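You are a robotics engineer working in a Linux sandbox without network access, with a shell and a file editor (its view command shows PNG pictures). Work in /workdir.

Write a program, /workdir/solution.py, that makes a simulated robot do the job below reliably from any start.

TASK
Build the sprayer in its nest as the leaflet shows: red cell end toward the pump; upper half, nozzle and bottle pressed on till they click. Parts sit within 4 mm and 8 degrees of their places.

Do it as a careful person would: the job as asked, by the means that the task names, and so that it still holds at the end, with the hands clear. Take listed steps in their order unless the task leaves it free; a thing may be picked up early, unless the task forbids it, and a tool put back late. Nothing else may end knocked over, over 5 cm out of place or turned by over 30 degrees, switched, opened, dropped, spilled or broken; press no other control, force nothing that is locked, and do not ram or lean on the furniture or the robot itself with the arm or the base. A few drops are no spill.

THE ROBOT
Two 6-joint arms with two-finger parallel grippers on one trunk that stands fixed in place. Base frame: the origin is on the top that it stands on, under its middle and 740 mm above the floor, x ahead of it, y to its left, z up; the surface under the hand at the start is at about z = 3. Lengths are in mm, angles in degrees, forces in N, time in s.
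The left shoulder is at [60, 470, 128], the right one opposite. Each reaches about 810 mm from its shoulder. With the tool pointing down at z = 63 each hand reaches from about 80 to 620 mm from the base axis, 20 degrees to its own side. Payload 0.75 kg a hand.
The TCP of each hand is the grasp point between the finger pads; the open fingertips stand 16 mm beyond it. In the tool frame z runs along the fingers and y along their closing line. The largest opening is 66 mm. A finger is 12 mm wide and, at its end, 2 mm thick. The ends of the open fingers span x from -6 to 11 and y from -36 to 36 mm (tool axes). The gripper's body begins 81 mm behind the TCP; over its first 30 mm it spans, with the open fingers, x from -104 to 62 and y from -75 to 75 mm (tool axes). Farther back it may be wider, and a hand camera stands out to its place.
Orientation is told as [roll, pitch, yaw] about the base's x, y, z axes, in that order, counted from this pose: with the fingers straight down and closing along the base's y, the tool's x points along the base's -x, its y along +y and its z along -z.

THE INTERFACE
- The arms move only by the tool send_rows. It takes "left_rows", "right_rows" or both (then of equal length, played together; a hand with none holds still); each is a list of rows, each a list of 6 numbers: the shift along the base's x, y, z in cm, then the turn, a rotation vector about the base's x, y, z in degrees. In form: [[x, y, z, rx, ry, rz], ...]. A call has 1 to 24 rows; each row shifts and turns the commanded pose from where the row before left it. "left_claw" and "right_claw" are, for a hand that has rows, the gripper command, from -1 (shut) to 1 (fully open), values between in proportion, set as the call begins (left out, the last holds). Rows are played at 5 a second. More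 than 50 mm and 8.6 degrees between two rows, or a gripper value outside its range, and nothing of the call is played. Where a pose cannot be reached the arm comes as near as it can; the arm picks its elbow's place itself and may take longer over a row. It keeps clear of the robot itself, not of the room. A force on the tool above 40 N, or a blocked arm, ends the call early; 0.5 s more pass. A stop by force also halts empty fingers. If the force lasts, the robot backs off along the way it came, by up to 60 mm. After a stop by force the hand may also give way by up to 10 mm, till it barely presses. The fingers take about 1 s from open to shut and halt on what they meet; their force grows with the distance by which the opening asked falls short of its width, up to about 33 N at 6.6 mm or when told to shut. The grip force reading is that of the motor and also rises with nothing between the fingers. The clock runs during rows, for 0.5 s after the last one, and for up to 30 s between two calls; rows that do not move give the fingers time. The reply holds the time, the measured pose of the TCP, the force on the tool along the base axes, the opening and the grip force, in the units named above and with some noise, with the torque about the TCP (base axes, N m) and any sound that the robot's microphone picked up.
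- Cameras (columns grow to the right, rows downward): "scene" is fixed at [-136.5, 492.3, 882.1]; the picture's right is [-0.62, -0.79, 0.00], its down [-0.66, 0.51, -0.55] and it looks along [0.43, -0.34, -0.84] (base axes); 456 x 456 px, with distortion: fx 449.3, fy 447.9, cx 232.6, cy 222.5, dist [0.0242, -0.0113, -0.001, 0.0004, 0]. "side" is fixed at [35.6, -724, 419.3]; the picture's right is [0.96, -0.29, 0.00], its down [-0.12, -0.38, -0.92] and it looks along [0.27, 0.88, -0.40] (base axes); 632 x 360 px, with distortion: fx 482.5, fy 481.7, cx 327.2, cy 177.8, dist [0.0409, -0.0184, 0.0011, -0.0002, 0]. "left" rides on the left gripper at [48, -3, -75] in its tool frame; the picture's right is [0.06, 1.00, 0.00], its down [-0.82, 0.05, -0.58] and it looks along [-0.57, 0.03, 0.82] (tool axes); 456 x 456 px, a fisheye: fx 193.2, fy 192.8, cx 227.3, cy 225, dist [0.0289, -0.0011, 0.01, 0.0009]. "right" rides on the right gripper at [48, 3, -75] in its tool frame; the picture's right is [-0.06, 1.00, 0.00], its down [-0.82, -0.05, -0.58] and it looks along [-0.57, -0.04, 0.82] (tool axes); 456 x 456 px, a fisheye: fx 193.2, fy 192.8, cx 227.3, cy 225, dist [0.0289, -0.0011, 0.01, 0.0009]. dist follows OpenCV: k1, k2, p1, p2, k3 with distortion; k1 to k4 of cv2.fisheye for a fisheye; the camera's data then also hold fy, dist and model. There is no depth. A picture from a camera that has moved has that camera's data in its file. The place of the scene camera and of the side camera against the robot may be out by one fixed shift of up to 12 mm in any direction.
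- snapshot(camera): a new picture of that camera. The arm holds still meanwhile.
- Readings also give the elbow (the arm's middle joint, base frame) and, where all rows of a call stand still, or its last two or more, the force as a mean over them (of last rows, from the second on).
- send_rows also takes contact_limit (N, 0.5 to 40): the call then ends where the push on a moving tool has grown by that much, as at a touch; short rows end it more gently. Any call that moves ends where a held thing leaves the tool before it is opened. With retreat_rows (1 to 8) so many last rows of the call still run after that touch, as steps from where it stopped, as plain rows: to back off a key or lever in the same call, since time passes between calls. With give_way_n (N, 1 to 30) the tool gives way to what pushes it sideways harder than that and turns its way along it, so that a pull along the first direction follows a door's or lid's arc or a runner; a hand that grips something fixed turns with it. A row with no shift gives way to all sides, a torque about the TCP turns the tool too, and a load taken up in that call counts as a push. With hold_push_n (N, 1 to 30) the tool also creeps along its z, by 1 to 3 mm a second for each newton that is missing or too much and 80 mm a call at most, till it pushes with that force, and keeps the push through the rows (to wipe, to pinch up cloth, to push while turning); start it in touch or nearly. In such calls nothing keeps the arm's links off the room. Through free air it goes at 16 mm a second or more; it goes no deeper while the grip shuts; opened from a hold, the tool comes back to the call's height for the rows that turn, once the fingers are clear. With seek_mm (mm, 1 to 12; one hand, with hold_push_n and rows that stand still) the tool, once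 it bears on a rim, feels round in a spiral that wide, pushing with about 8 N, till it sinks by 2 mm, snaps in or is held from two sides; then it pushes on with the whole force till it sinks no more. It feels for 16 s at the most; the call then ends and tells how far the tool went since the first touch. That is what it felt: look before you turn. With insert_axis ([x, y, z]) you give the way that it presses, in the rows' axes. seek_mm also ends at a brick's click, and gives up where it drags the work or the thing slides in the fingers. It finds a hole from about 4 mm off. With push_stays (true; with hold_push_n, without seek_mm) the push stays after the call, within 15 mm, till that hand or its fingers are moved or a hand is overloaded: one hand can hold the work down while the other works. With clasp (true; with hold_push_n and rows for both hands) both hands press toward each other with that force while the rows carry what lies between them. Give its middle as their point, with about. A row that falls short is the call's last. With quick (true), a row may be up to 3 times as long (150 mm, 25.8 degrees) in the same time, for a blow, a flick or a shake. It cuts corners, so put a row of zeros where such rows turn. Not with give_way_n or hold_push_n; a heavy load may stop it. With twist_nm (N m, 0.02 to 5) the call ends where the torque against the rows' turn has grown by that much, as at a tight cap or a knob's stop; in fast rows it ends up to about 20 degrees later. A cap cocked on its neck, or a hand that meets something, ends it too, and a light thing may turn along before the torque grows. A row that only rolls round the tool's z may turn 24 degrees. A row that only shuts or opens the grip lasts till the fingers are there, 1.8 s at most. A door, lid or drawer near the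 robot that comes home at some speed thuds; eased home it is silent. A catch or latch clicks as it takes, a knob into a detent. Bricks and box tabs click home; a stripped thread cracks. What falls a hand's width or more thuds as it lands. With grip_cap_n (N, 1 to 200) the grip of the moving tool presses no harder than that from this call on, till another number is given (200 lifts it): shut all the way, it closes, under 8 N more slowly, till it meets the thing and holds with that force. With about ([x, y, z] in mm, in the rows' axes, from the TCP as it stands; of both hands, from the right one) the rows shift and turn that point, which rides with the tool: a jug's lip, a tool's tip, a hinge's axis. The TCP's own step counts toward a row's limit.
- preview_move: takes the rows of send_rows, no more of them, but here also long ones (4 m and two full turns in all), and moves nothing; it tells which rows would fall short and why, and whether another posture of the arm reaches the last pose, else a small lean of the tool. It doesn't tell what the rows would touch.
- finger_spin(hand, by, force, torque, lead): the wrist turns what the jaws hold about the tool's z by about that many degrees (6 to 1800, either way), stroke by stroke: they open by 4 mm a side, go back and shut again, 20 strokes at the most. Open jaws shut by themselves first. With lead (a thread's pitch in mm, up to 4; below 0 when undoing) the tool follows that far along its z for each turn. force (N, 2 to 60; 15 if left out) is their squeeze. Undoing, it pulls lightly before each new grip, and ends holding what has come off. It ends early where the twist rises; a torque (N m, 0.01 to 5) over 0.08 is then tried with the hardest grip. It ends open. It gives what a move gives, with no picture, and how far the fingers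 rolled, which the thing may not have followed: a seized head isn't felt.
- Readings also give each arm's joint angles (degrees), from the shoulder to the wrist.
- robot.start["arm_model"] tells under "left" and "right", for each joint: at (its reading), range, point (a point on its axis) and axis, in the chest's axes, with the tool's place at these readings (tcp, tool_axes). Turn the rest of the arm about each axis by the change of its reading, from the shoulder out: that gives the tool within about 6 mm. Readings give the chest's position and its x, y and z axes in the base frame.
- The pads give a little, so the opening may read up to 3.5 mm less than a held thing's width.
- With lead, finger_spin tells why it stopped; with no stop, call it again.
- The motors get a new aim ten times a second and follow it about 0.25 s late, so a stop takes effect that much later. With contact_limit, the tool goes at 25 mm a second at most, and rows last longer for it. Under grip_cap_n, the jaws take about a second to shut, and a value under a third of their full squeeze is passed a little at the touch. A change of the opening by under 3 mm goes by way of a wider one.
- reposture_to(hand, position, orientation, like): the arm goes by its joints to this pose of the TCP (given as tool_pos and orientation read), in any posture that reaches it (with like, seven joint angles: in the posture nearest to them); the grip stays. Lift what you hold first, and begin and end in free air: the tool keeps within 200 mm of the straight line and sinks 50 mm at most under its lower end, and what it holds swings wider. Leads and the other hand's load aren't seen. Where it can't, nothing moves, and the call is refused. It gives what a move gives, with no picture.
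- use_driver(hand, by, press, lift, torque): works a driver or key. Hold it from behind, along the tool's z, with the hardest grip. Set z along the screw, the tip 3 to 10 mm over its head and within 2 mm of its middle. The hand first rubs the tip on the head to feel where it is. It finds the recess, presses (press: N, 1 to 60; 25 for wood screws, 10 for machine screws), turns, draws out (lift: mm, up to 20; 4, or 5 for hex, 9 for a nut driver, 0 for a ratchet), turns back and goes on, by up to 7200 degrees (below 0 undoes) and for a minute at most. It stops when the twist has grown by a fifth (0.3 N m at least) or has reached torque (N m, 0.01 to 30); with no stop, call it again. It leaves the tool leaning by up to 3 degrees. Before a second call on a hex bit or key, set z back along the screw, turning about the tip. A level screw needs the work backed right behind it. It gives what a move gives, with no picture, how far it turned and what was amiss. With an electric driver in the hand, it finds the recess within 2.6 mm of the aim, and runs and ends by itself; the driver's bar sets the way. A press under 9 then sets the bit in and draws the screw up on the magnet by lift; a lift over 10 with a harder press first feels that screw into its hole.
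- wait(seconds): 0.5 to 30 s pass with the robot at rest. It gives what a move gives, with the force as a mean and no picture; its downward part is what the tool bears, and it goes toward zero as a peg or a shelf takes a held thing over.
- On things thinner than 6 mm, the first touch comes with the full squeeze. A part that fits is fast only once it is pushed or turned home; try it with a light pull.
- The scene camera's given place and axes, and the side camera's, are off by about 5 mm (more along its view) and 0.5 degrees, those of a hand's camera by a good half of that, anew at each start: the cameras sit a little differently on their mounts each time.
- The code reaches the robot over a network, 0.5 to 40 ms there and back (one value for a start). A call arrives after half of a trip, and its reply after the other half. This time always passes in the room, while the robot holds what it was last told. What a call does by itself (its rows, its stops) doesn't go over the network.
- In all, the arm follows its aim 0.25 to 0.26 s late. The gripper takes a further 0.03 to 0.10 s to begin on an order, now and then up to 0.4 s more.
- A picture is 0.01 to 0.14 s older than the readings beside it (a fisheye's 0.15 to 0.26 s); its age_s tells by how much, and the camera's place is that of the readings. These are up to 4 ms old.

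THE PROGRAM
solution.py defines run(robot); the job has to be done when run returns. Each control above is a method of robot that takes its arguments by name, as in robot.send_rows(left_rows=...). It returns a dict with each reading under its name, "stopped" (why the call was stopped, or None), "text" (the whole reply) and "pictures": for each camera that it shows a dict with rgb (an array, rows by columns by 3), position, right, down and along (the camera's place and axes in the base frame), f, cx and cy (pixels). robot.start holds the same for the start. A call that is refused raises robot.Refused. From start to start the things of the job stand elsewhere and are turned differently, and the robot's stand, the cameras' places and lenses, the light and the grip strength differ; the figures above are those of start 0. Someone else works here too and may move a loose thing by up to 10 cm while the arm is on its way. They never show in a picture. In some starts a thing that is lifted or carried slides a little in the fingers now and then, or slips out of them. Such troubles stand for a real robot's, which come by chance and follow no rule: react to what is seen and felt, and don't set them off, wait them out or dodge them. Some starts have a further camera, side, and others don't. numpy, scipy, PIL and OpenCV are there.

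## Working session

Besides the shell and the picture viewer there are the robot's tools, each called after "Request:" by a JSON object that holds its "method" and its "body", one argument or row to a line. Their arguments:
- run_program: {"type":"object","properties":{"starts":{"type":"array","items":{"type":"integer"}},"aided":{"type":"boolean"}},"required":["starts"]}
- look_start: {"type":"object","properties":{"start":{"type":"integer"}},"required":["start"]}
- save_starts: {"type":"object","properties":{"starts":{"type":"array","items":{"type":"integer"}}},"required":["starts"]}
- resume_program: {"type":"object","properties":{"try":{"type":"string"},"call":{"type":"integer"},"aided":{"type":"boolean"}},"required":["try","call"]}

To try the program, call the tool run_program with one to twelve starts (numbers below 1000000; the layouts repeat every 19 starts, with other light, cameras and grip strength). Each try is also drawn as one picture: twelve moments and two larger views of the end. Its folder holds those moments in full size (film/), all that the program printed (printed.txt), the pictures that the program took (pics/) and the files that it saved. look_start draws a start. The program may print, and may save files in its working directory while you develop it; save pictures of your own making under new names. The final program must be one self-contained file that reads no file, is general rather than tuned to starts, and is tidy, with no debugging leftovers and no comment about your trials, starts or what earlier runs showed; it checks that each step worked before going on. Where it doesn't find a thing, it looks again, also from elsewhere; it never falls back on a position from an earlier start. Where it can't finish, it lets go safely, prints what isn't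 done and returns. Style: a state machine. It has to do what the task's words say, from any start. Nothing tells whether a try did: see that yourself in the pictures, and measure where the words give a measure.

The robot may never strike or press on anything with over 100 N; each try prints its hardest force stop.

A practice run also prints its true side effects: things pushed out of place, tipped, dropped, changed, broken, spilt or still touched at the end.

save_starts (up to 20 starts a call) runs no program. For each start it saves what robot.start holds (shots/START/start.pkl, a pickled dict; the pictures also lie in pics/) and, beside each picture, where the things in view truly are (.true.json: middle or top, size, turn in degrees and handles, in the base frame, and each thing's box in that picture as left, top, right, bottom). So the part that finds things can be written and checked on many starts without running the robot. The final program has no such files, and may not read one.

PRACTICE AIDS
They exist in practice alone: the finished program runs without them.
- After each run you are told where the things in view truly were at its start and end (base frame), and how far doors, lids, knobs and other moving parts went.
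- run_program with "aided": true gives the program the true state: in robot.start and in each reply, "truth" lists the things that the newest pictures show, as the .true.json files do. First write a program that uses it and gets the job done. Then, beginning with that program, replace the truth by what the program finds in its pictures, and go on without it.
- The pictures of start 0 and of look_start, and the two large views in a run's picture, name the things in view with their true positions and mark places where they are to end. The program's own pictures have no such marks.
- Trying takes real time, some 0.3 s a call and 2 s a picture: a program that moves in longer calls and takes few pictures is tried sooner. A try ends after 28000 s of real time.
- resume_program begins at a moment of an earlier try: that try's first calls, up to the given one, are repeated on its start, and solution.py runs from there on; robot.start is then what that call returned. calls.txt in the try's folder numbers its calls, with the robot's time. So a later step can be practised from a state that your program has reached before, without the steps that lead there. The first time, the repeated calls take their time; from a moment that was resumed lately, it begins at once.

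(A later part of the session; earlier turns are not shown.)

```bash
cd /workdir; cat src/a_geom.py src/b_shapes.py src/d_arm.py src/e_parts.py
```

```text
"""Builds the sprayer in its nest.

The hand cameras find each part by its outline; one filter keeps the poses of all things and the errors of the arms'
readings. A state machine (class Job) takes the parts in the leaflet's order:

    take_bearings -> choose -> find -> choose
                     choose -> rake -> choose                           a round part lies where it cannot be gripped
                     choose -> move_aside, unroll -> park -> choose     a part is in the way or lies awkwardly
                     choose -> fetch -> lay    -> release -> check      lower half
                                        bed    -> check (-> nudge)      cell, pump
                                        slot   -> release -> check      collar, muzzle plate, switch panel
                                        close  -> release -> check -> press      upper half, after inspect
                                        push   -> release -> check      nozzle, bottle
                     choose -> review (-> centre) -> withdraw

A step that fails leads to recover, and too many of them on one part to give_up and withdraw.
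"""
import itertools
import math

import cv2
import numpy as np
from scipy.spatial import ConvexHull
from scipy.spatial.transform import Rotation

RAD = math.pi / 180
DOWN = np.diag([-1.0, 1.0, -1.0, 1.0])


# ---------------------------------------------------------------- geometry (mm, degrees)

def frame(place=(0, 0, 0), turn=(0, 0, 0)):
    """A pose from a place and a rotation vector."""
    pose = np.eye(4)
    pose[:3, :3] = cv2.Rodrigues(np.asarray(turn, float) * RAD)[0]
    pose[:3, 3] = place
    return pose


def spin(x=0.0, y=0.0, z=0.0):
    return frame(turn=(x, y, z))


def inv(pose):
    back = np.eye(4)
    back[:3, :3] = pose[:3, :3].T
    back[:3, 3] = -pose[:3, :3].T @ pose[:3, 3]
    return back


def carry(pose, points):
    return np.asarray(points, float) @ pose[:3, :3].T + pose[:3, 3]


def gap(to, start):
    """Shift and rotation vector, in the base axes, that lead from one pose to another."""
    turn = Rotation.from_matrix(to[:3, :3] @ start[:3, :3].T).as_rotvec() / RAD
    return np.r_[to[:3, 3] - start[:3, 3], turn]


def moved(pose, step):
    """The pose shifted and, given six numbers, also turned about itself, in the base axes."""
    new = pose.copy()
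    new[:3, 3] += step[:3]
    if len(step) > 3:
        new[:3, :3] = frame(turn=step[3:])[:3, :3] @ pose[:3, :3]
    return new


def raised(pose, height):
    return moved(pose, (0, 0, height))


def norm(vectors):
    return np.linalg.norm(vectors, axis=-1)


def unit(vectors):
    return vectors / np.maximum(norm(vectors), 1e-9)[..., None]


def heading(pose):
    return math.atan2(pose[1, 0], pose[0, 0]) / RAD


def box(x0, x1, y0, y1, z0, z1):
    return np.array([[x, y, z] for x in (x0, x1) for y in (y0, y1) for z in (z0, z1)], float)


def lathe(axis, *rings, centre=(0, 0, 0)):
    """A round body about the x (0) or y (1) axis, from (station, radius) pairs."""
    angle = np.arange(24) * 15 * RAD
    points = np.vstack([np.c_[np.full(24, at), r * np.cos(angle), r * np.sin(angle)] for at, r in rings])
    return (points[:, [1, 0, 2]] if axis else points) + centre


class Shape:
    """A body made of convex solids, each with the tint that sets it off from its background."""

    def __init__(self, *solids):
        self.solids, self.tints = solids, np.array([tint for tint, _ in solids])
        self.points = np.vstack([points for _, points in solids])
        planes, edges, first, count = [], [], [0], 0
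        for number, (_, points) in enumerate(solids):
            hull = ConvexHull(points)
            _, kept, face = np.unique(hull.equations.round(5), axis=0, return_index=True, return_inverse=True)
            face = face.ravel() + first[-1]
            for i, (corners, beside) in enumerate(zip(hull.simplices + count, hull.neighbors)):
                edges += [(corners[k - 1], corners[k - 2], face[i], face[j], number)
                          for k, j in enumerate(beside) if face[i] < face[j]]
            planes.append(hull.equations[kept])
            first.append(first[-1] + len(kept))
            count += len(points)
        self.planes, self.edges, self.first = np.vstack(planes), np.array(edges), first[:-1]

    def outline(self, eye, spacing):
        """Points spread over the solids' outlines as seen from the eye, their outward directions and solids."""
        facing = self.planes[:, :3] @ eye + self.planes[:, 3] > 0
        edges = self.edges[(facing[self.edges[:, 2]] != facing[self.edges[:, 3]])
                           & (self.tints[self.edges[:, 4]] != '')]
        a, b = self.points[edges[:, 0]], self.points[edges[:, 1]]
        length = norm(unit(b - eye) - unit(a - eye))
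        reach = np.r_[0, np.cumsum(length)]
        along = np.arange(spacing / 2, reach[-1], spacing)
        i = np.searchsorted(reach, along) - 1
        share = (along - reach[i]) / length[i]
        points = a[i] + (b[i] - a[i]) * share[:, None]
        out = unit(np.cross(b[i] - a[i], points - eye))
        bulge = self.planes[edges[i, 2], :3] + self.planes[edges[i, 3], :3]
        return points, out * np.sign((out * bulge).sum(1))[:, None], edges[i, 4]

    def pierced(self, eye, points, margin=0.0):
        """Where the ray to each point enters each solid, as a share of its length; inf where it misses."""
        rate = (points - eye) @ self.planes[:, :3].T
        at = (margin - self.planes[:, 3] - self.planes[:, :3] @ eye) / np.where(np.abs(rate) < 1e-9, 1e-9, rate)
        enter = np.maximum.reduceat(np.where(rate <= -1e-9, at, 0), self.first, axis=1)
        leave = np.minimum.reduceat(np.where(rate > -1e-9, at, np.inf), self.first, axis=1)
        return np.where(enter < leave, enter, np.inf)

    def from_above(self, pose, count=90):
        """The outline of the body in this pose as it shows from straight above: points, outward directions, tints."""
        eye = carry(inv(pose), pose[:3, 3] + [0, 0, 3000])
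        points, out, solids = self.outline(eye, np.ptp(self.points, axis=0).max() / 3000 / 40)
        tints, depth = self.tints[solids], self.pierced(eye, points + out)
        shows = np.flatnonzero(~(((tints[:, None] == self.tints) & np.isfinite(depth)) | (depth < 1)).any(1))
        shows = shows[np.linspace(0, len(shows) - 1, min(count, len(shows))).astype(int)]
        return carry(pose, points[shows]), out[shows] @ pose[:3, :3].T, tints[shows]


# ---------------------------------------------------------------- shapes of the things, in their own frames

def finger_shape(opening):
    """Both fingers in the tool frame: a wedge at the end of each, and an envelope of the rest."""
    tip = [[-1.7, 0.1, 15.4], [7.7, 0.1, 15.4], [-1.7, 2.6, 15.4], [7.7, 2.6, 15.4],
           [-20, 5.2, -35], [15, 5.2, -35], [-20, 24.3, -35], [17.8, 24.3, -35]]
    root = [[-9, 7.5, 0], [10.6, 7.5, 0], [-21, 4, -33], [-32, 4, -70], [25, 4, -70], [-32, 42, -70], [25, 42, -70],
            [18, 28, -33]]
    return Shape(*[(tint, (np.array(points) + [0, opening / 2, 0]) * [1, side, 1]) for side in (-1, 1)
                   for tint, points in (('dark', tip), ('', root), ('', box(-30, 19, 22, 90, -80, -35)))])


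def slab(length, width, height, centre=(0, 0, 0)):
    """A grey plate; the skirt leaves out its lower edges, which lie in shade."""
    x, y = length / 2, width / 2
    return [('grey', box(-x, x, -y, y, 0, height) + centre), ('', box(-x - 2, x + 2, -y - 2, y + 2, 0, 1) + centre)]


def post(x, y, angle):
    """One of the nest's chamfered posts, by the middle of its inner face and the way that it stands off."""
    profile = [(0, 8), (7.1, 8), (7.1, 25.8), (3, 25.8), (0, 22.8)]
    return 'dark', carry(frame((x, y, 0), (0, 0, angle)),
                         [[out, side, z] for out, z in profile for side in (-5.6, 5.6)])


def oval(angles, width, height, power):
    """Points (x, z) on a rounded oval."""
    wave = np.c_[np.cos(angles * RAD), np.sin(angles * RAD)]
    return np.sign(wave) * np.abs(wave) ** (2 / power) * [width, height]


def trough(outer, inner, y0, y1):
    """A thin wall between two (x, z) curves, drawn out along y, as convex strips."""
    return [np.array([[x, y, z] for x, z in np.r_[outer[i:i + 2], inner[i:i + 2]] for y in (y0, y1)])
            for i in range(len(outer) - 1)]


def housing(side, depth, power, profile, *extras):
    """A housing half, below (-1) or above (1) the parting plane: barrel along y, handle toward -x."""
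    angles = np.linspace(0, 180, 11)
    solids = trough(oval(angles, 31, depth, power), oval(angles, 28.5, depth - 2.5, power), -99.8, 99.8)
    angles = np.linspace(0, 180, 7)
    solids += [carry(frame((0, -58.2, 0), (0, 0, 90)), strip)
               for strip in trough(oval(angles, 14, 14, 2), oval(angles, 13, 13, 2), 26, 34.5)]
    outer = np.array([(-30, 88.8), (-85.5, 92.4), (-143.6, 96.4), (-149.4, 95), (-149.8, 31.4), (-145, 20.2),
                      (-136.4, 11.6), (-123.4, 8.1), (-75, 5.1), (-30, 2.2)])
    inner = np.array([(-30, 53), (-61.4, 56.4), (-121, 59.2), (-131.5, 55.5), (-135.2, 39.5), (-131.1, 30.4),
                      (-124, 24), (-110.8, 22), (-75, 20.4), (-30, 18.6)])
    across = unit(outer - inner)
    for i in range(len(outer) - 1):
        solids.append(np.array([[*point, z] for inset, z in profile for k in (i, i + 1)
                                for point in (outer[k] - inset * across[k], inner[k] + inset * across[k])]))
    solids.append(np.array([[x, y, z] for inset, z in profile for x in (-30, inset - 43) for y in (10, 70)]))
    for y, fillet in ((54, -6), (19.2, 7.4)):
        solids.append(np.array([[*point, z] for point in ((-43, y), (-43 - abs(fillet), y), (-43, y + fillet))
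                                for _, z in profile[:2]]))
    return Shape(*[('shell', solid * [1, 1, side]) for solid in solids + list(extras)])


def end_plate(half_thickness):
    rim = oval(np.arange(28) * 360 / 28, 28.1, 16.8, 2.46)
    return 'white', np.array([[x, y, z] for x, z in rim for y in (-half_thickness, half_thickness)])


NEST_AND_TRAY = Shape(*slab(220.4, 240.2, 8), *slab(269.1, 179.3, 6, (20, -245.6, 0)),
                      ('dark', box(-85.6, 8, 64.4, 88, 8, 13.4)), ('dark', box(-66.4, 7.7, 9.3, 15.9, 8, 13.4)),
                      post(90.6, 89.3, 0), post(90.4, -82.1, 0), post(25.8, -86.2, 180),
                      post(-5.9, 2.3, -90), post(-79.9, 98.2, 90), post(-93.2, 59.9, 180))
LOWER = housing(-1, 17.9, 2.5, [(-0.2, 0), (0.1, 1), (5, 13.5)], box(29, 32.6, -11.7, 79.6, 0, 3.4))
UPPER = housing(1, 18.9, 2.74, [(0.2, 0), (0.4, 10.7), (1.5, 12.6)])
CLOSED = Shape(*LOWER.solids, *[(tint, points + [0, 0, 0.8]) for tint, points in UPPER.solids])
CELL = Shape(('cell', lathe(0, (-24.3, 7), (24.3, 7))))
PUMP = Shape(('any', lathe(0, (-30, 11.4), (-29, 12.2), (1, 12.2))),
             ('white', lathe(0, (1, 12.5), (28.5, 12.5), (29.5, 11.5))),
             ('dark', lathe(0, (20, 12.6), (22, 12.6))))
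PIPES = Shape(('', lathe(0, (-30, 12.4), (29.5, 12.4))),
              ('white', lathe(0, (28, 2.2), (40.3, 2.2), centre=(0, 5.1, 4.2))),
              ('any', lathe(0, (28, 2.9), (46, 2.9), centre=(0, -3.2, 0.9))),
              ('any', lathe(0, (45.4, 5.3), (59, 5.3), (62.6, 3.8), centre=(0, -3.2, 0.9))))
COLLAR = Shape(('white', lathe(0, (-11.3, 12.2), (11.3, 12.2))), ('white', lathe(0, (-11.3, 13.2), (-8.3, 13.2))),
               ('white', lathe(0, (8.3, 13.2), (11.3, 13.2))))
MUZZLE = Shape(end_plate(2.4), ('white', lathe(1, (-2.4, 3.9), (-9.7, 3.9), (-10.7, 2.9))))
PANEL = Shape(end_plate(3.0))
NOZZLE = Shape(('blue', lathe(1, (10, 8.45), (-6.7, 8.45), (-9.8, 5.6), (-10.1, 1.5))))
BOTTLE = Shape(('pale', lathe(0, (-54.5, 16), (-51, 18), (18.8, 18), (30.4, 9.4))),
               ('pale', lathe(0, (30.4, 9.4), (52.3, 9.4), (53.8, 8.2))))


# ---------------------------------------------------------------- the arms

class Trouble(Exception):
    """A step did not go as it should."""


class Arm:
    """One arm: its kinematics, the errors of its readings, and moves that allow for its joints' friction."""

    JOINTS = [0, 1, 3, 4, 5, 6]
    DRIFT = np.array([1.2, 1.2, 1.2, 0.4, 0.4, 0.4])
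    GIRTH = np.array(list(itertools.product((-16, 18), (-49, 0, 49), (-40, -110))))

    def __init__(self, robot, side, world):
        self.robot, self.side, self.world = robot, side, world
        start, model = robot.start, robot.start['arm_model'][side]
        chest = np.array(start['chest position']).round()
        self.zero = np.array(model['at'])[self.JOINTS]
        self.range = np.array(model['range'])[self.JOINTS]
        self.pivots = np.array(model['point'])[self.JOINTS] + chest
        self.axes = unit(np.array(model['axis'])[self.JOINTS])
        u, _, v = np.linalg.svd(np.array(model['tool_axes']).T)
        self.rest = frame(np.array(model['tcp']) + chest)
        self.rest[:3, :3] = u @ v
        self.q, self.aim, self.sag = self.zero.copy(), self.zero.copy(), np.zeros(6)
        self.error = np.zeros(12)
        self.slot = world.enlist(np.r_[np.full(6, 1.3), self.DRIFT])
        world.arms.append(self)
        self.fingers = world.add(side + ' fingers', None)
        world.suppose(self.fingers, np.eye(4), np.zeros(6), self)
        self.opening, self.held, self.grip, self.hold = None, None, None, None
        self.take(start)
        self.told_mount = inv(self.chain(self.q)[0]) @ View(start['pictures'][side]).told
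        self.mount = self.told_mount

    @property
    def friction(self):
        """By how many degrees each joint trails its command; the shoulder's friction grows with the reach."""
        reach = norm(self.chain(self.q)[0][:2, 3] - self.pivots[0, :2])
        return np.array([0.15, 0.15 + 0.00135 * reach, 0.31, 0.16, 0.16, 0.15])

    def chain(self, q):
        """The tool's pose at these joint angles, and its change per degree of each joint."""
        link, pivots, axes = np.eye(4), [], []
        for pivot, axis, angle in zip(self.pivots, self.axes, q - self.zero):
            pivots.append(carry(link, pivot))
            axes.append(link[:3, :3] @ axis)
            joint = frame(turn=axis * angle)
            joint[:3, 3] = pivot - joint[:3, :3] @ pivot
            link = link @ joint
        tool = link @ self.rest
        return tool, np.c_[np.cross(axes, tool[:3, 3] - pivots) * RAD, axes].T

    def solve(self, tool, q):
        """Joint angles near q that give this pose by the readings, or None."""
        weight = np.array([1, 1, 1, 3, 3, 3.0])
        for _ in range(30):
            now, slope = self.chain(q)
            miss, slope = gap(tool, now) * weight, slope * weight[:, None]
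            if norm(miss) < 0.005:
                return q
            step = np.linalg.solve(slope.T @ slope + 0.002 * np.eye(6), slope.T @ miss)
            q = q + step * min(1, 25 / np.abs(step).max())
        return None

    def posture(self, tool, margin=0.0):
        """Joint angles, well within reach and clear of the robot, that truly put the tool at this pose, or None."""
< truncated lines 305-326 >
...6])[0], self.error[6:])

    def error_map(self):
        return np.c_[self.chain(self.q + self.error[:6])[1], np.eye(6)]

    def state(self):
        return self.error

    def restore(self, state, change):
        self.error = state + change

    def arrive(self, q):
        """Take a new reading of the posture; what was known of the local error fades with the way gone."""
        way, self.q = gap(self.chain(q)[0], self.chain(self.q)[0]), q
        keep = math.exp(-(norm(way[:3]) + 2 * norm(way[3:])) / 200)
        local, cov = self.slot[6:], self.world.cov
        self.error = self.error * np.repeat([1, keep], 6)
        cov[local] *= keep
        cov[:, local] *= keep
        cov[local, local] += self.DRIFT ** 2 * (1 - keep ** 2)

    def take(self, reply):
        """Take in a reply; the readings of the joints and of the tool's pose make up for each other's rounding."""
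        tool = frame(reply[self.side + '_tool_pos'])
        tool[:3, :3] = Rotation.from_euler('xyz', reply[self.side + '_orientation'], degrees=True).as_matrix()
        q = np.array(reply[self.side + '_joint angles'])[self.JOINTS]
        rough, slope = self.chain(q)
        self.arrive(q + np.linalg.solve(slope.T @ slope + 1.5 * np.eye(6), slope.T @ gap(tool @ DOWN, rough)))
        self.force = np.array(reply.get(self.side + '_mean force', reply[self.side + '_wrist_force']))
        self.world.listen(reply)
        opening = reply[self.side + '_opening']
        if self.opening is None or abs(opening - self.opening) > 0.3:
            self.opening, self.fingers.shape = opening, finger_shape(opening)

    def snap(self):
        reply = self.robot.snapshot(camera=self.side)
        self.world.listen(reply)
        view = View(reply['pictures'][self.side])
        q = self.solve(view.told @ inv(self.told_mount), self.q)
        self.arrive(self.q if q is None else q)
        local = self.slot[6:]
        self.world.cov[local, local] += (self.DRIFT * 0.25) ** 2
        view.pose = self.pose() @ self.mount
        return view

    def sync(self):
        """Make the commanded pose a known one: where the tool is now."""
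        tool = self.chain(self.q)[0]
        turn = Rotation.from_matrix((tool @ DOWN)[:3, :3]).as_euler('xyz', degrees=True)
        self.aim = self.q.copy()
        self.take(self.robot.reposture_to(hand=self.side, position=tool[:3, 3].tolist(), orientation=turn.tolist(),
                                          like=np.insert(self.q, 2, 0).tolist()))

    def play(self, aims, still=0, opening=None):
        """Command these joint angles one after the other, then stand still for some rows."""
        aims = [self.aim] + [q for a, b in zip([self.aim] + aims, aims) for q in self.ramp(a, b)]
        poses = [self.chain(q)[0] for q in aims]
        rows = [(gap(b, a) * [0.1, 0.1, 0.1, 1, 1, 1]).tolist() for a, b in zip(poses, poses[1:])] + [[0.0] * 6] * still
        claw = {} if opening is None else {self.side + '_claw': float(np.clip(opening / 33 - 1, -1, 1))}
        for first in range(0, len(rows), 24):
            reply = self.robot.send_rows(**{self.side + '_rows': rows[first:first + 24]}, **claw)
            self.take(reply)
            if reply['stopped'] or 'out of reach' in reply['text']:
                dbg('CUT', self.side, reply['stopped'], [l for l in reply['text'].split('\n') if 'reach' in l])  #DEV
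                self.sync()
                if not reply['stopped']:
                    self.play([aims[max(np.argmin(norm(np.array(aims) - self.q)) - 2, 0)]], 2)
                raise Trouble('the %s arm was stopped: %s' % (self.side, reply['stopped'] or 'out of reach'))
        self.aim = aims[-1]

    def line(self, start, goal, stride=35.0):
        """Joint angles on the way from one posture to another, with the tool on a straight line."""
        first = self.chain(start)[0]
        way = self.chain(goal)[0][:3, 3] - first[:3, 3]
        count = math.ceil(max(norm(way) / stride, np.abs(goal - start).max() / (stride / 5), 1))
        path = []
        for share in np.arange(1, count + 1) / count:
            q = start + (goal - start) * share
            tool = self.chain(q)[0]
            tool[:3, 3] = first[:3, 3] + way * share
            straight = self.solve(tool, q)
            path.append(q if straight is None else straight)
        return path

    def follow(self, path, still=0, learn=0.6, opening=None):
        """Lead the joints along a path, each one ahead by its friction; learn their sag from what is left."""
        aims, slack, friction = [], self.aim - self.q - self.sag, self.friction
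        for before, q in zip([self.q] + path, path):
            slack = np.where(np.abs(q - before) > 0.02, friction * np.sign(q - before), slack)
            aims.append(q + self.sag + slack)
        self.play(aims, still, opening)
        self.sag = self.sag + learn * np.clip(path[-1] - self.q, -2, 2)

    def ramp(self, start, end):
        """Joint aims from one to another, in steps that fit in a row."""
        way = gap(self.chain(end)[0], self.chain(start)[0])
        count = math.ceil(max(norm(way[:3]) / 46, norm(way[3:]) / 8, 1))
        return [start + (end - start) * share for share in np.arange(1, count + 1) / count]

    def trim(self, tool, weight):
        """One small move toward a pose, made with those joints alone that are worth breaking loose."""
        slope = self.error_map()[:, :6] * weight[:, None]
        miss = gap(tool, self.pose()) * weight
        best = None
        for choice in range(1, 64):
            loose = (choice >> np.arange(6)) & 1 > 0
            step = np.zeros(6)
            step[loose] = np.linalg.lstsq(slope[:, loose], miss, rcond=None)[0]
            cost = np.sum((miss - slope @ step) ** 2) + np.sum((0.1 * slope[:, loose]) ** 2)
            if best is None or cost < best[0]:
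                best = cost, loose, step
        _, loose, step = best
        goal = self.q + step
        self.play([np.where(loose, goal + self.sag + self.friction * np.sign(step), self.aim)], 1)
        self.sag = self.sag + 0.35 * np.clip(goal - self.q, -0.8, 0.8) * loose

    def settle(self, tool, within, weight=(1, 1, 0.3, 0.4, 0.4, 0.4), tries=10):
        """Trim until the tool is this near to a pose, or bears on something."""
        weight = np.array(weight)
        for i in range(tries):
            if norm(gap(tool, self.pose()) * weight) < within * (1 + i / tries) or self.force[2] > 12:
                break
            self.trim(tool, weight)
        dbg('   settle', i, gap(tool, self.pose()).round(1))  #DEV

    def go(self, tool, stride=35.0, still=0, **options):
        goal = self.posture(tool)
        if goal is None:
            raise Trouble('a pose is out of the %s arm\'s reach' % self.side)
        self.follow(self.line(self.q, goal, stride), still, **options)

    def sweep(self, height):
        """The step that lifts the tool by this much along the arc about the shoulder."""
        arc = self.error_map()[:, 1]
        return arc / arc[2] * height

    def touch_down(self, depth, force):
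        """Lower the tool by the shoulder alone, so that no other joint strays, till it bears with this force."""
        start, idle = self.pose()[2, 3], self.force[2]
        aim = self.aim.copy()
        aim[1] = max(aim[1], self.q[1] + self.sag[1] + 0.35)
        while start - self.pose()[2, 3] < depth:
            before, aim = self.pose()[2, 3], aim + [0, 0.27, 0, 0, 0, 0]
            self.play([aim], 2)
            lag = (aim - self.q - self.sag)[1] - self.friction[1]
            bears = self.force[2] - max(idle, 1) > force and lag > 0.1 or lag > 0.15 * force
            if bears and before - self.pose()[2, 3] < 0.4:
                break
        dbg('   touch', round(start - self.pose()[2, 3], 1), 'F', round(idle, 1), self.force[2], 'lag', (aim - self.q - self.sag)[1].round(1))  #DEV

    def ease(self, still=1, opening=None):
        """Stop pressing."""
        slack = np.clip(self.aim - self.q - self.sag, -0.6 * self.friction, 0.6 * self.friction)
        self.play([self.q + self.sag + slack], still, opening)


# ---------------------------------------------------------------- the parts, their grips and their places

FINGERTIP = np.array([3, 0, 15.4])


class Grip:
    """Where the pads meet a part, in its own frame. With yaw 0 they close along its y; the hand may lean about that."""

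    LEANS = (0, 10, -10, 20, -20, 30, -30, 38, -38, 45, -45)

    def __init__(self, point, width, yaw=0.0, bite=4.0, room=9.0, cost=0.0, leans=LEANS, flips=(0, 180)):
        self.point, self.width, self.yaw, self.bite, self.room = np.array(point), width, yaw, bite, room
        self.cost, self.leans, self.flips = cost, leans, flips

    def tools(self):
        """Each pose of the tool that makes this grip, with how awkward it is."""
        for flip in self.flips:
            for lean in self.leans:
                yield (frame(self.point, (0, 0, self.yaw)) @ spin(y=lean) @ spin(z=flip) @ DOWN
                       @ frame((0, 0, self.bite) - FINGERTIP), self.cost + abs(lean) / 10)


def handle_grips(height):
    grips = [Grip((x, 9.5 - 0.05 * x, height), 15, -3, room=10, cost=0.5 + abs(x + 84) / 30) for x in (-84, -108)]
    grips += [Grip((x, 70.6 - 0.056 * x, height), 35, -3.2, room=9, cost=abs(x + 66) / 30) for x in (-66, -88, -110)]
    return grips + [Grip((-142.3, 40, height), 14.5, 90, room=10, cost=3.5)]


def crest(view, pose, blocked, tint, stations, radius):
    """A tint along some lines on the side of a round body that faces the camera."""
    eye = carry(inv(pose), view.pose[:3, 3])
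    angles = math.atan2(eye[2], eye[1]) + np.arange(-42, 43, 14) * RAD
    points = [[[x, radius * math.cos(angle), radius * math.sin(angle)] for x in stations] for angle in angles]
    return view.sample(tint, carry(pose, points), blocked)


def red_end(view, pose, blocked):
    level = np.median(crest(view, pose, blocked, 'blue', (-19, -8, 3, 18, 21), 7), 0)
    return (level[:3].min() - level[3:].max()) / 0.5


def black_ring(view, pose, blocked):
    """A narrow dark ring on an even white head, behind an even motor."""
    x = np.arange(-24, 28, 0.5)
    level = np.log(crest(view, pose, blocked, 'white', x, 12.5) + 0.05)
    motor, head, ring, cap = [level[:, among] for among in (x < -4, (x > 5) & (x < 17), abs(x - 21) < 2.5, x > 23)]
    uneven = np.abs(motor[:, 8:] + motor[:, :-8] - 2 * motor[:, 4:-4]).max() + head.std(1).max()
    return np.median(np.minimum(head.mean(1), cap.max(1)) - ring.min(1)) / (0.16 + 3 * uneven)


def pipes(view, pose, blocked):
    """How well the edges of the pump's two pipes, which stand off its axis, match the picture."""
    eye = carry(inv(pose), view.pose[:3, 3])
    points, out, solids = PIPES.outline(eye, 0.005)
    shows = ~(PIPES.pierced(eye, points + 0.8 * out) < 1).any(1) & ~blocked(carry(pose, points))
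    pixels, tints = view.pixels(carry(pose, points[shows])), PIPES.tints[solids[shows]]
    normals = unit(view.pixels(carry(pose, (points + 0.1 * out)[shows])) - pixels)
    misfit = np.nan_to_num(view.edges(pixels, normals, tints, 2), nan=9)
    shifts = np.array(list(itertools.product(np.linspace(-1.2, 1.2, 7), repeat=2)))
    hits = np.exp(-2 * (misfit - shifts @ normals.T) ** 2) - 0.3
    return (hits @ np.where(tints == 'white', 2, 1) - 2 * norm(shifts) ** 2).max()


def roughness(view, pose, blocked, height):
    lines = [[[x, y, height] for y in np.arange(-90, 45, 3.0)] for x in (-14, -7, 0, 7, 14)]
    steps = np.abs(np.diff(np.log(view.sample('white', carry(pose, lines), blocked) + 0.05)))
    steps = steps[np.isfinite(steps)]
    return np.percentile(steps, 60) if len(steps) > 60 else np.nan


def ribs(view, pose, blocked):
    return roughness(view, pose, blocked, -8) / 0.022


def smooth_back(view, pose, blocked):
    return 0.022 / (roughness(view, pose, blocked, 17) + 1e-3)


class Part:
    """What is known of a part beforehand.

    seat: its pose in the lower half's frame; free: how far back from there it is clear of everything;
    drop: how far above it is let go; entry: the way it is pushed on; stock: its pose on the tray, in the nest's frame;
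    ledge: a shift from its seat to level ground beside its groove, and how much higher it stands there;
    rest: how it lies on a level surface; axis: the axis that it is round about;
    mark: a test, passed above 1, that tells it and its direction from what has the same outline.
    """

    def __init__(self, name, shape, seat, grips, free, rest, drop=0.0, entry=None, stock=None, ledge=None, axis=None,
                 mark=None):
        self.name, self.shape, self.seat, self.grips, self.free, self.rest = name, shape, seat, grips, free, rest
        self.drop, self.entry, self.stock, self.ledge, self.axis, self.mark = drop, entry, stock, ledge, axis, mark


def lying(height, *turn):
    return frame((0, 0, height), turn or (0, 0, 0))


def rod_grips(width, bite, shift):
    return [Grip((x, 0, 0), width, bite=bite, room=room, cost=abs(x) / shift + (9 - room) / 5)
            for x in (0, shift, -shift) for room in (9, 4)]


HOUSING_IN_NEST = frame((58.2, -0.2, 27.5))
PARTS = {part.name: part for part in [
    Part('lower half', LOWER, frame(), handle_grips(-6.5), 20, lying(20.5, 0, -2.45, 0), mark=ribs),
    Part('cell', CELL, frame((-98.7, 79.6, -5)), rod_grips(13, 3.5, 9), 12, lying(7.2), drop=7.5, axis=0, mark=red_end),
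    Part('pump', PUMP, frame((0, 12, 0), (0, 0, -90)), rod_grips(24, 4, 12), 13, lying(12), drop=5.5, axis=0,
         mark=black_ring),
    Part('collar', COLLAR, frame((-26.9, -57.9, 0)), [Grip((0, 0, 7), 22.6, 90, room=6)], 10, lying(13.2), axis=0,
         stock=frame((-55, -241.7, 20)), ledge=((4.7, 0, 0), 2.6)),
    Part('muzzle plate', MUZZLE, frame((0, -95.4, 0)), [Grip((0, 0, 11), 4.9, bite=4.5, room=7)], 10, lying(17),
         stock=frame((109.8, -277.7, 23.3)), ledge=((0, 4.6, 0), 1.85)),
    Part('switch panel', PANEL, frame((0, 94.8, 0)), [Grip((0, 0, 11), 6, bite=4.5, room=7)], 10, lying(17),
         stock=frame((109.9, -204.3, 23.3)), ledge=((0, 12.7, 0), -2.5)),
    Part('upper half', UPPER, frame(), handle_grips(7), 12, lying(0), mark=smooth_back),
    Part('nozzle', NOZZLE, frame((0, -107.5, 0)),
         [Grip((0, -1, 0), 17.5, 90, bite=1.2, room=7, leans=(-17,), flips=(180,))], 19, lying(8.5),
         entry=np.array([0, 1, 0]), axis=1, stock=frame((48.9, -307.5, 15.3))),
    Part('bottle', BOTTLE, frame((-73, -57.2, 0.3)), [Grip((-5, 0, 0), 36, bite=6)], 23, lying(18),
         entry=np.array([1, 0, 0]), axis=0, stock=frame((-46.1, -302.8, 24.3))),
]}
PRESS_POINTS = [(-38, 38, 13.4), (0, -55, 19.6), (0, 70, 19.6), (-110, 78, 13.4), (-5, 10, 19.6)]
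BODY = [(x, side * y) for x, y in ((62, 35), (25, 75), (0, 25), (-30, 75), (-67, 57), (-104, 40))
        for side in (-1, 0, 1)]
HAND = np.vstack([[(x, y, z) for x, y in BODY for z in (-81, -111)], box(-40, 40, -40, 40, -220, -220)])
```

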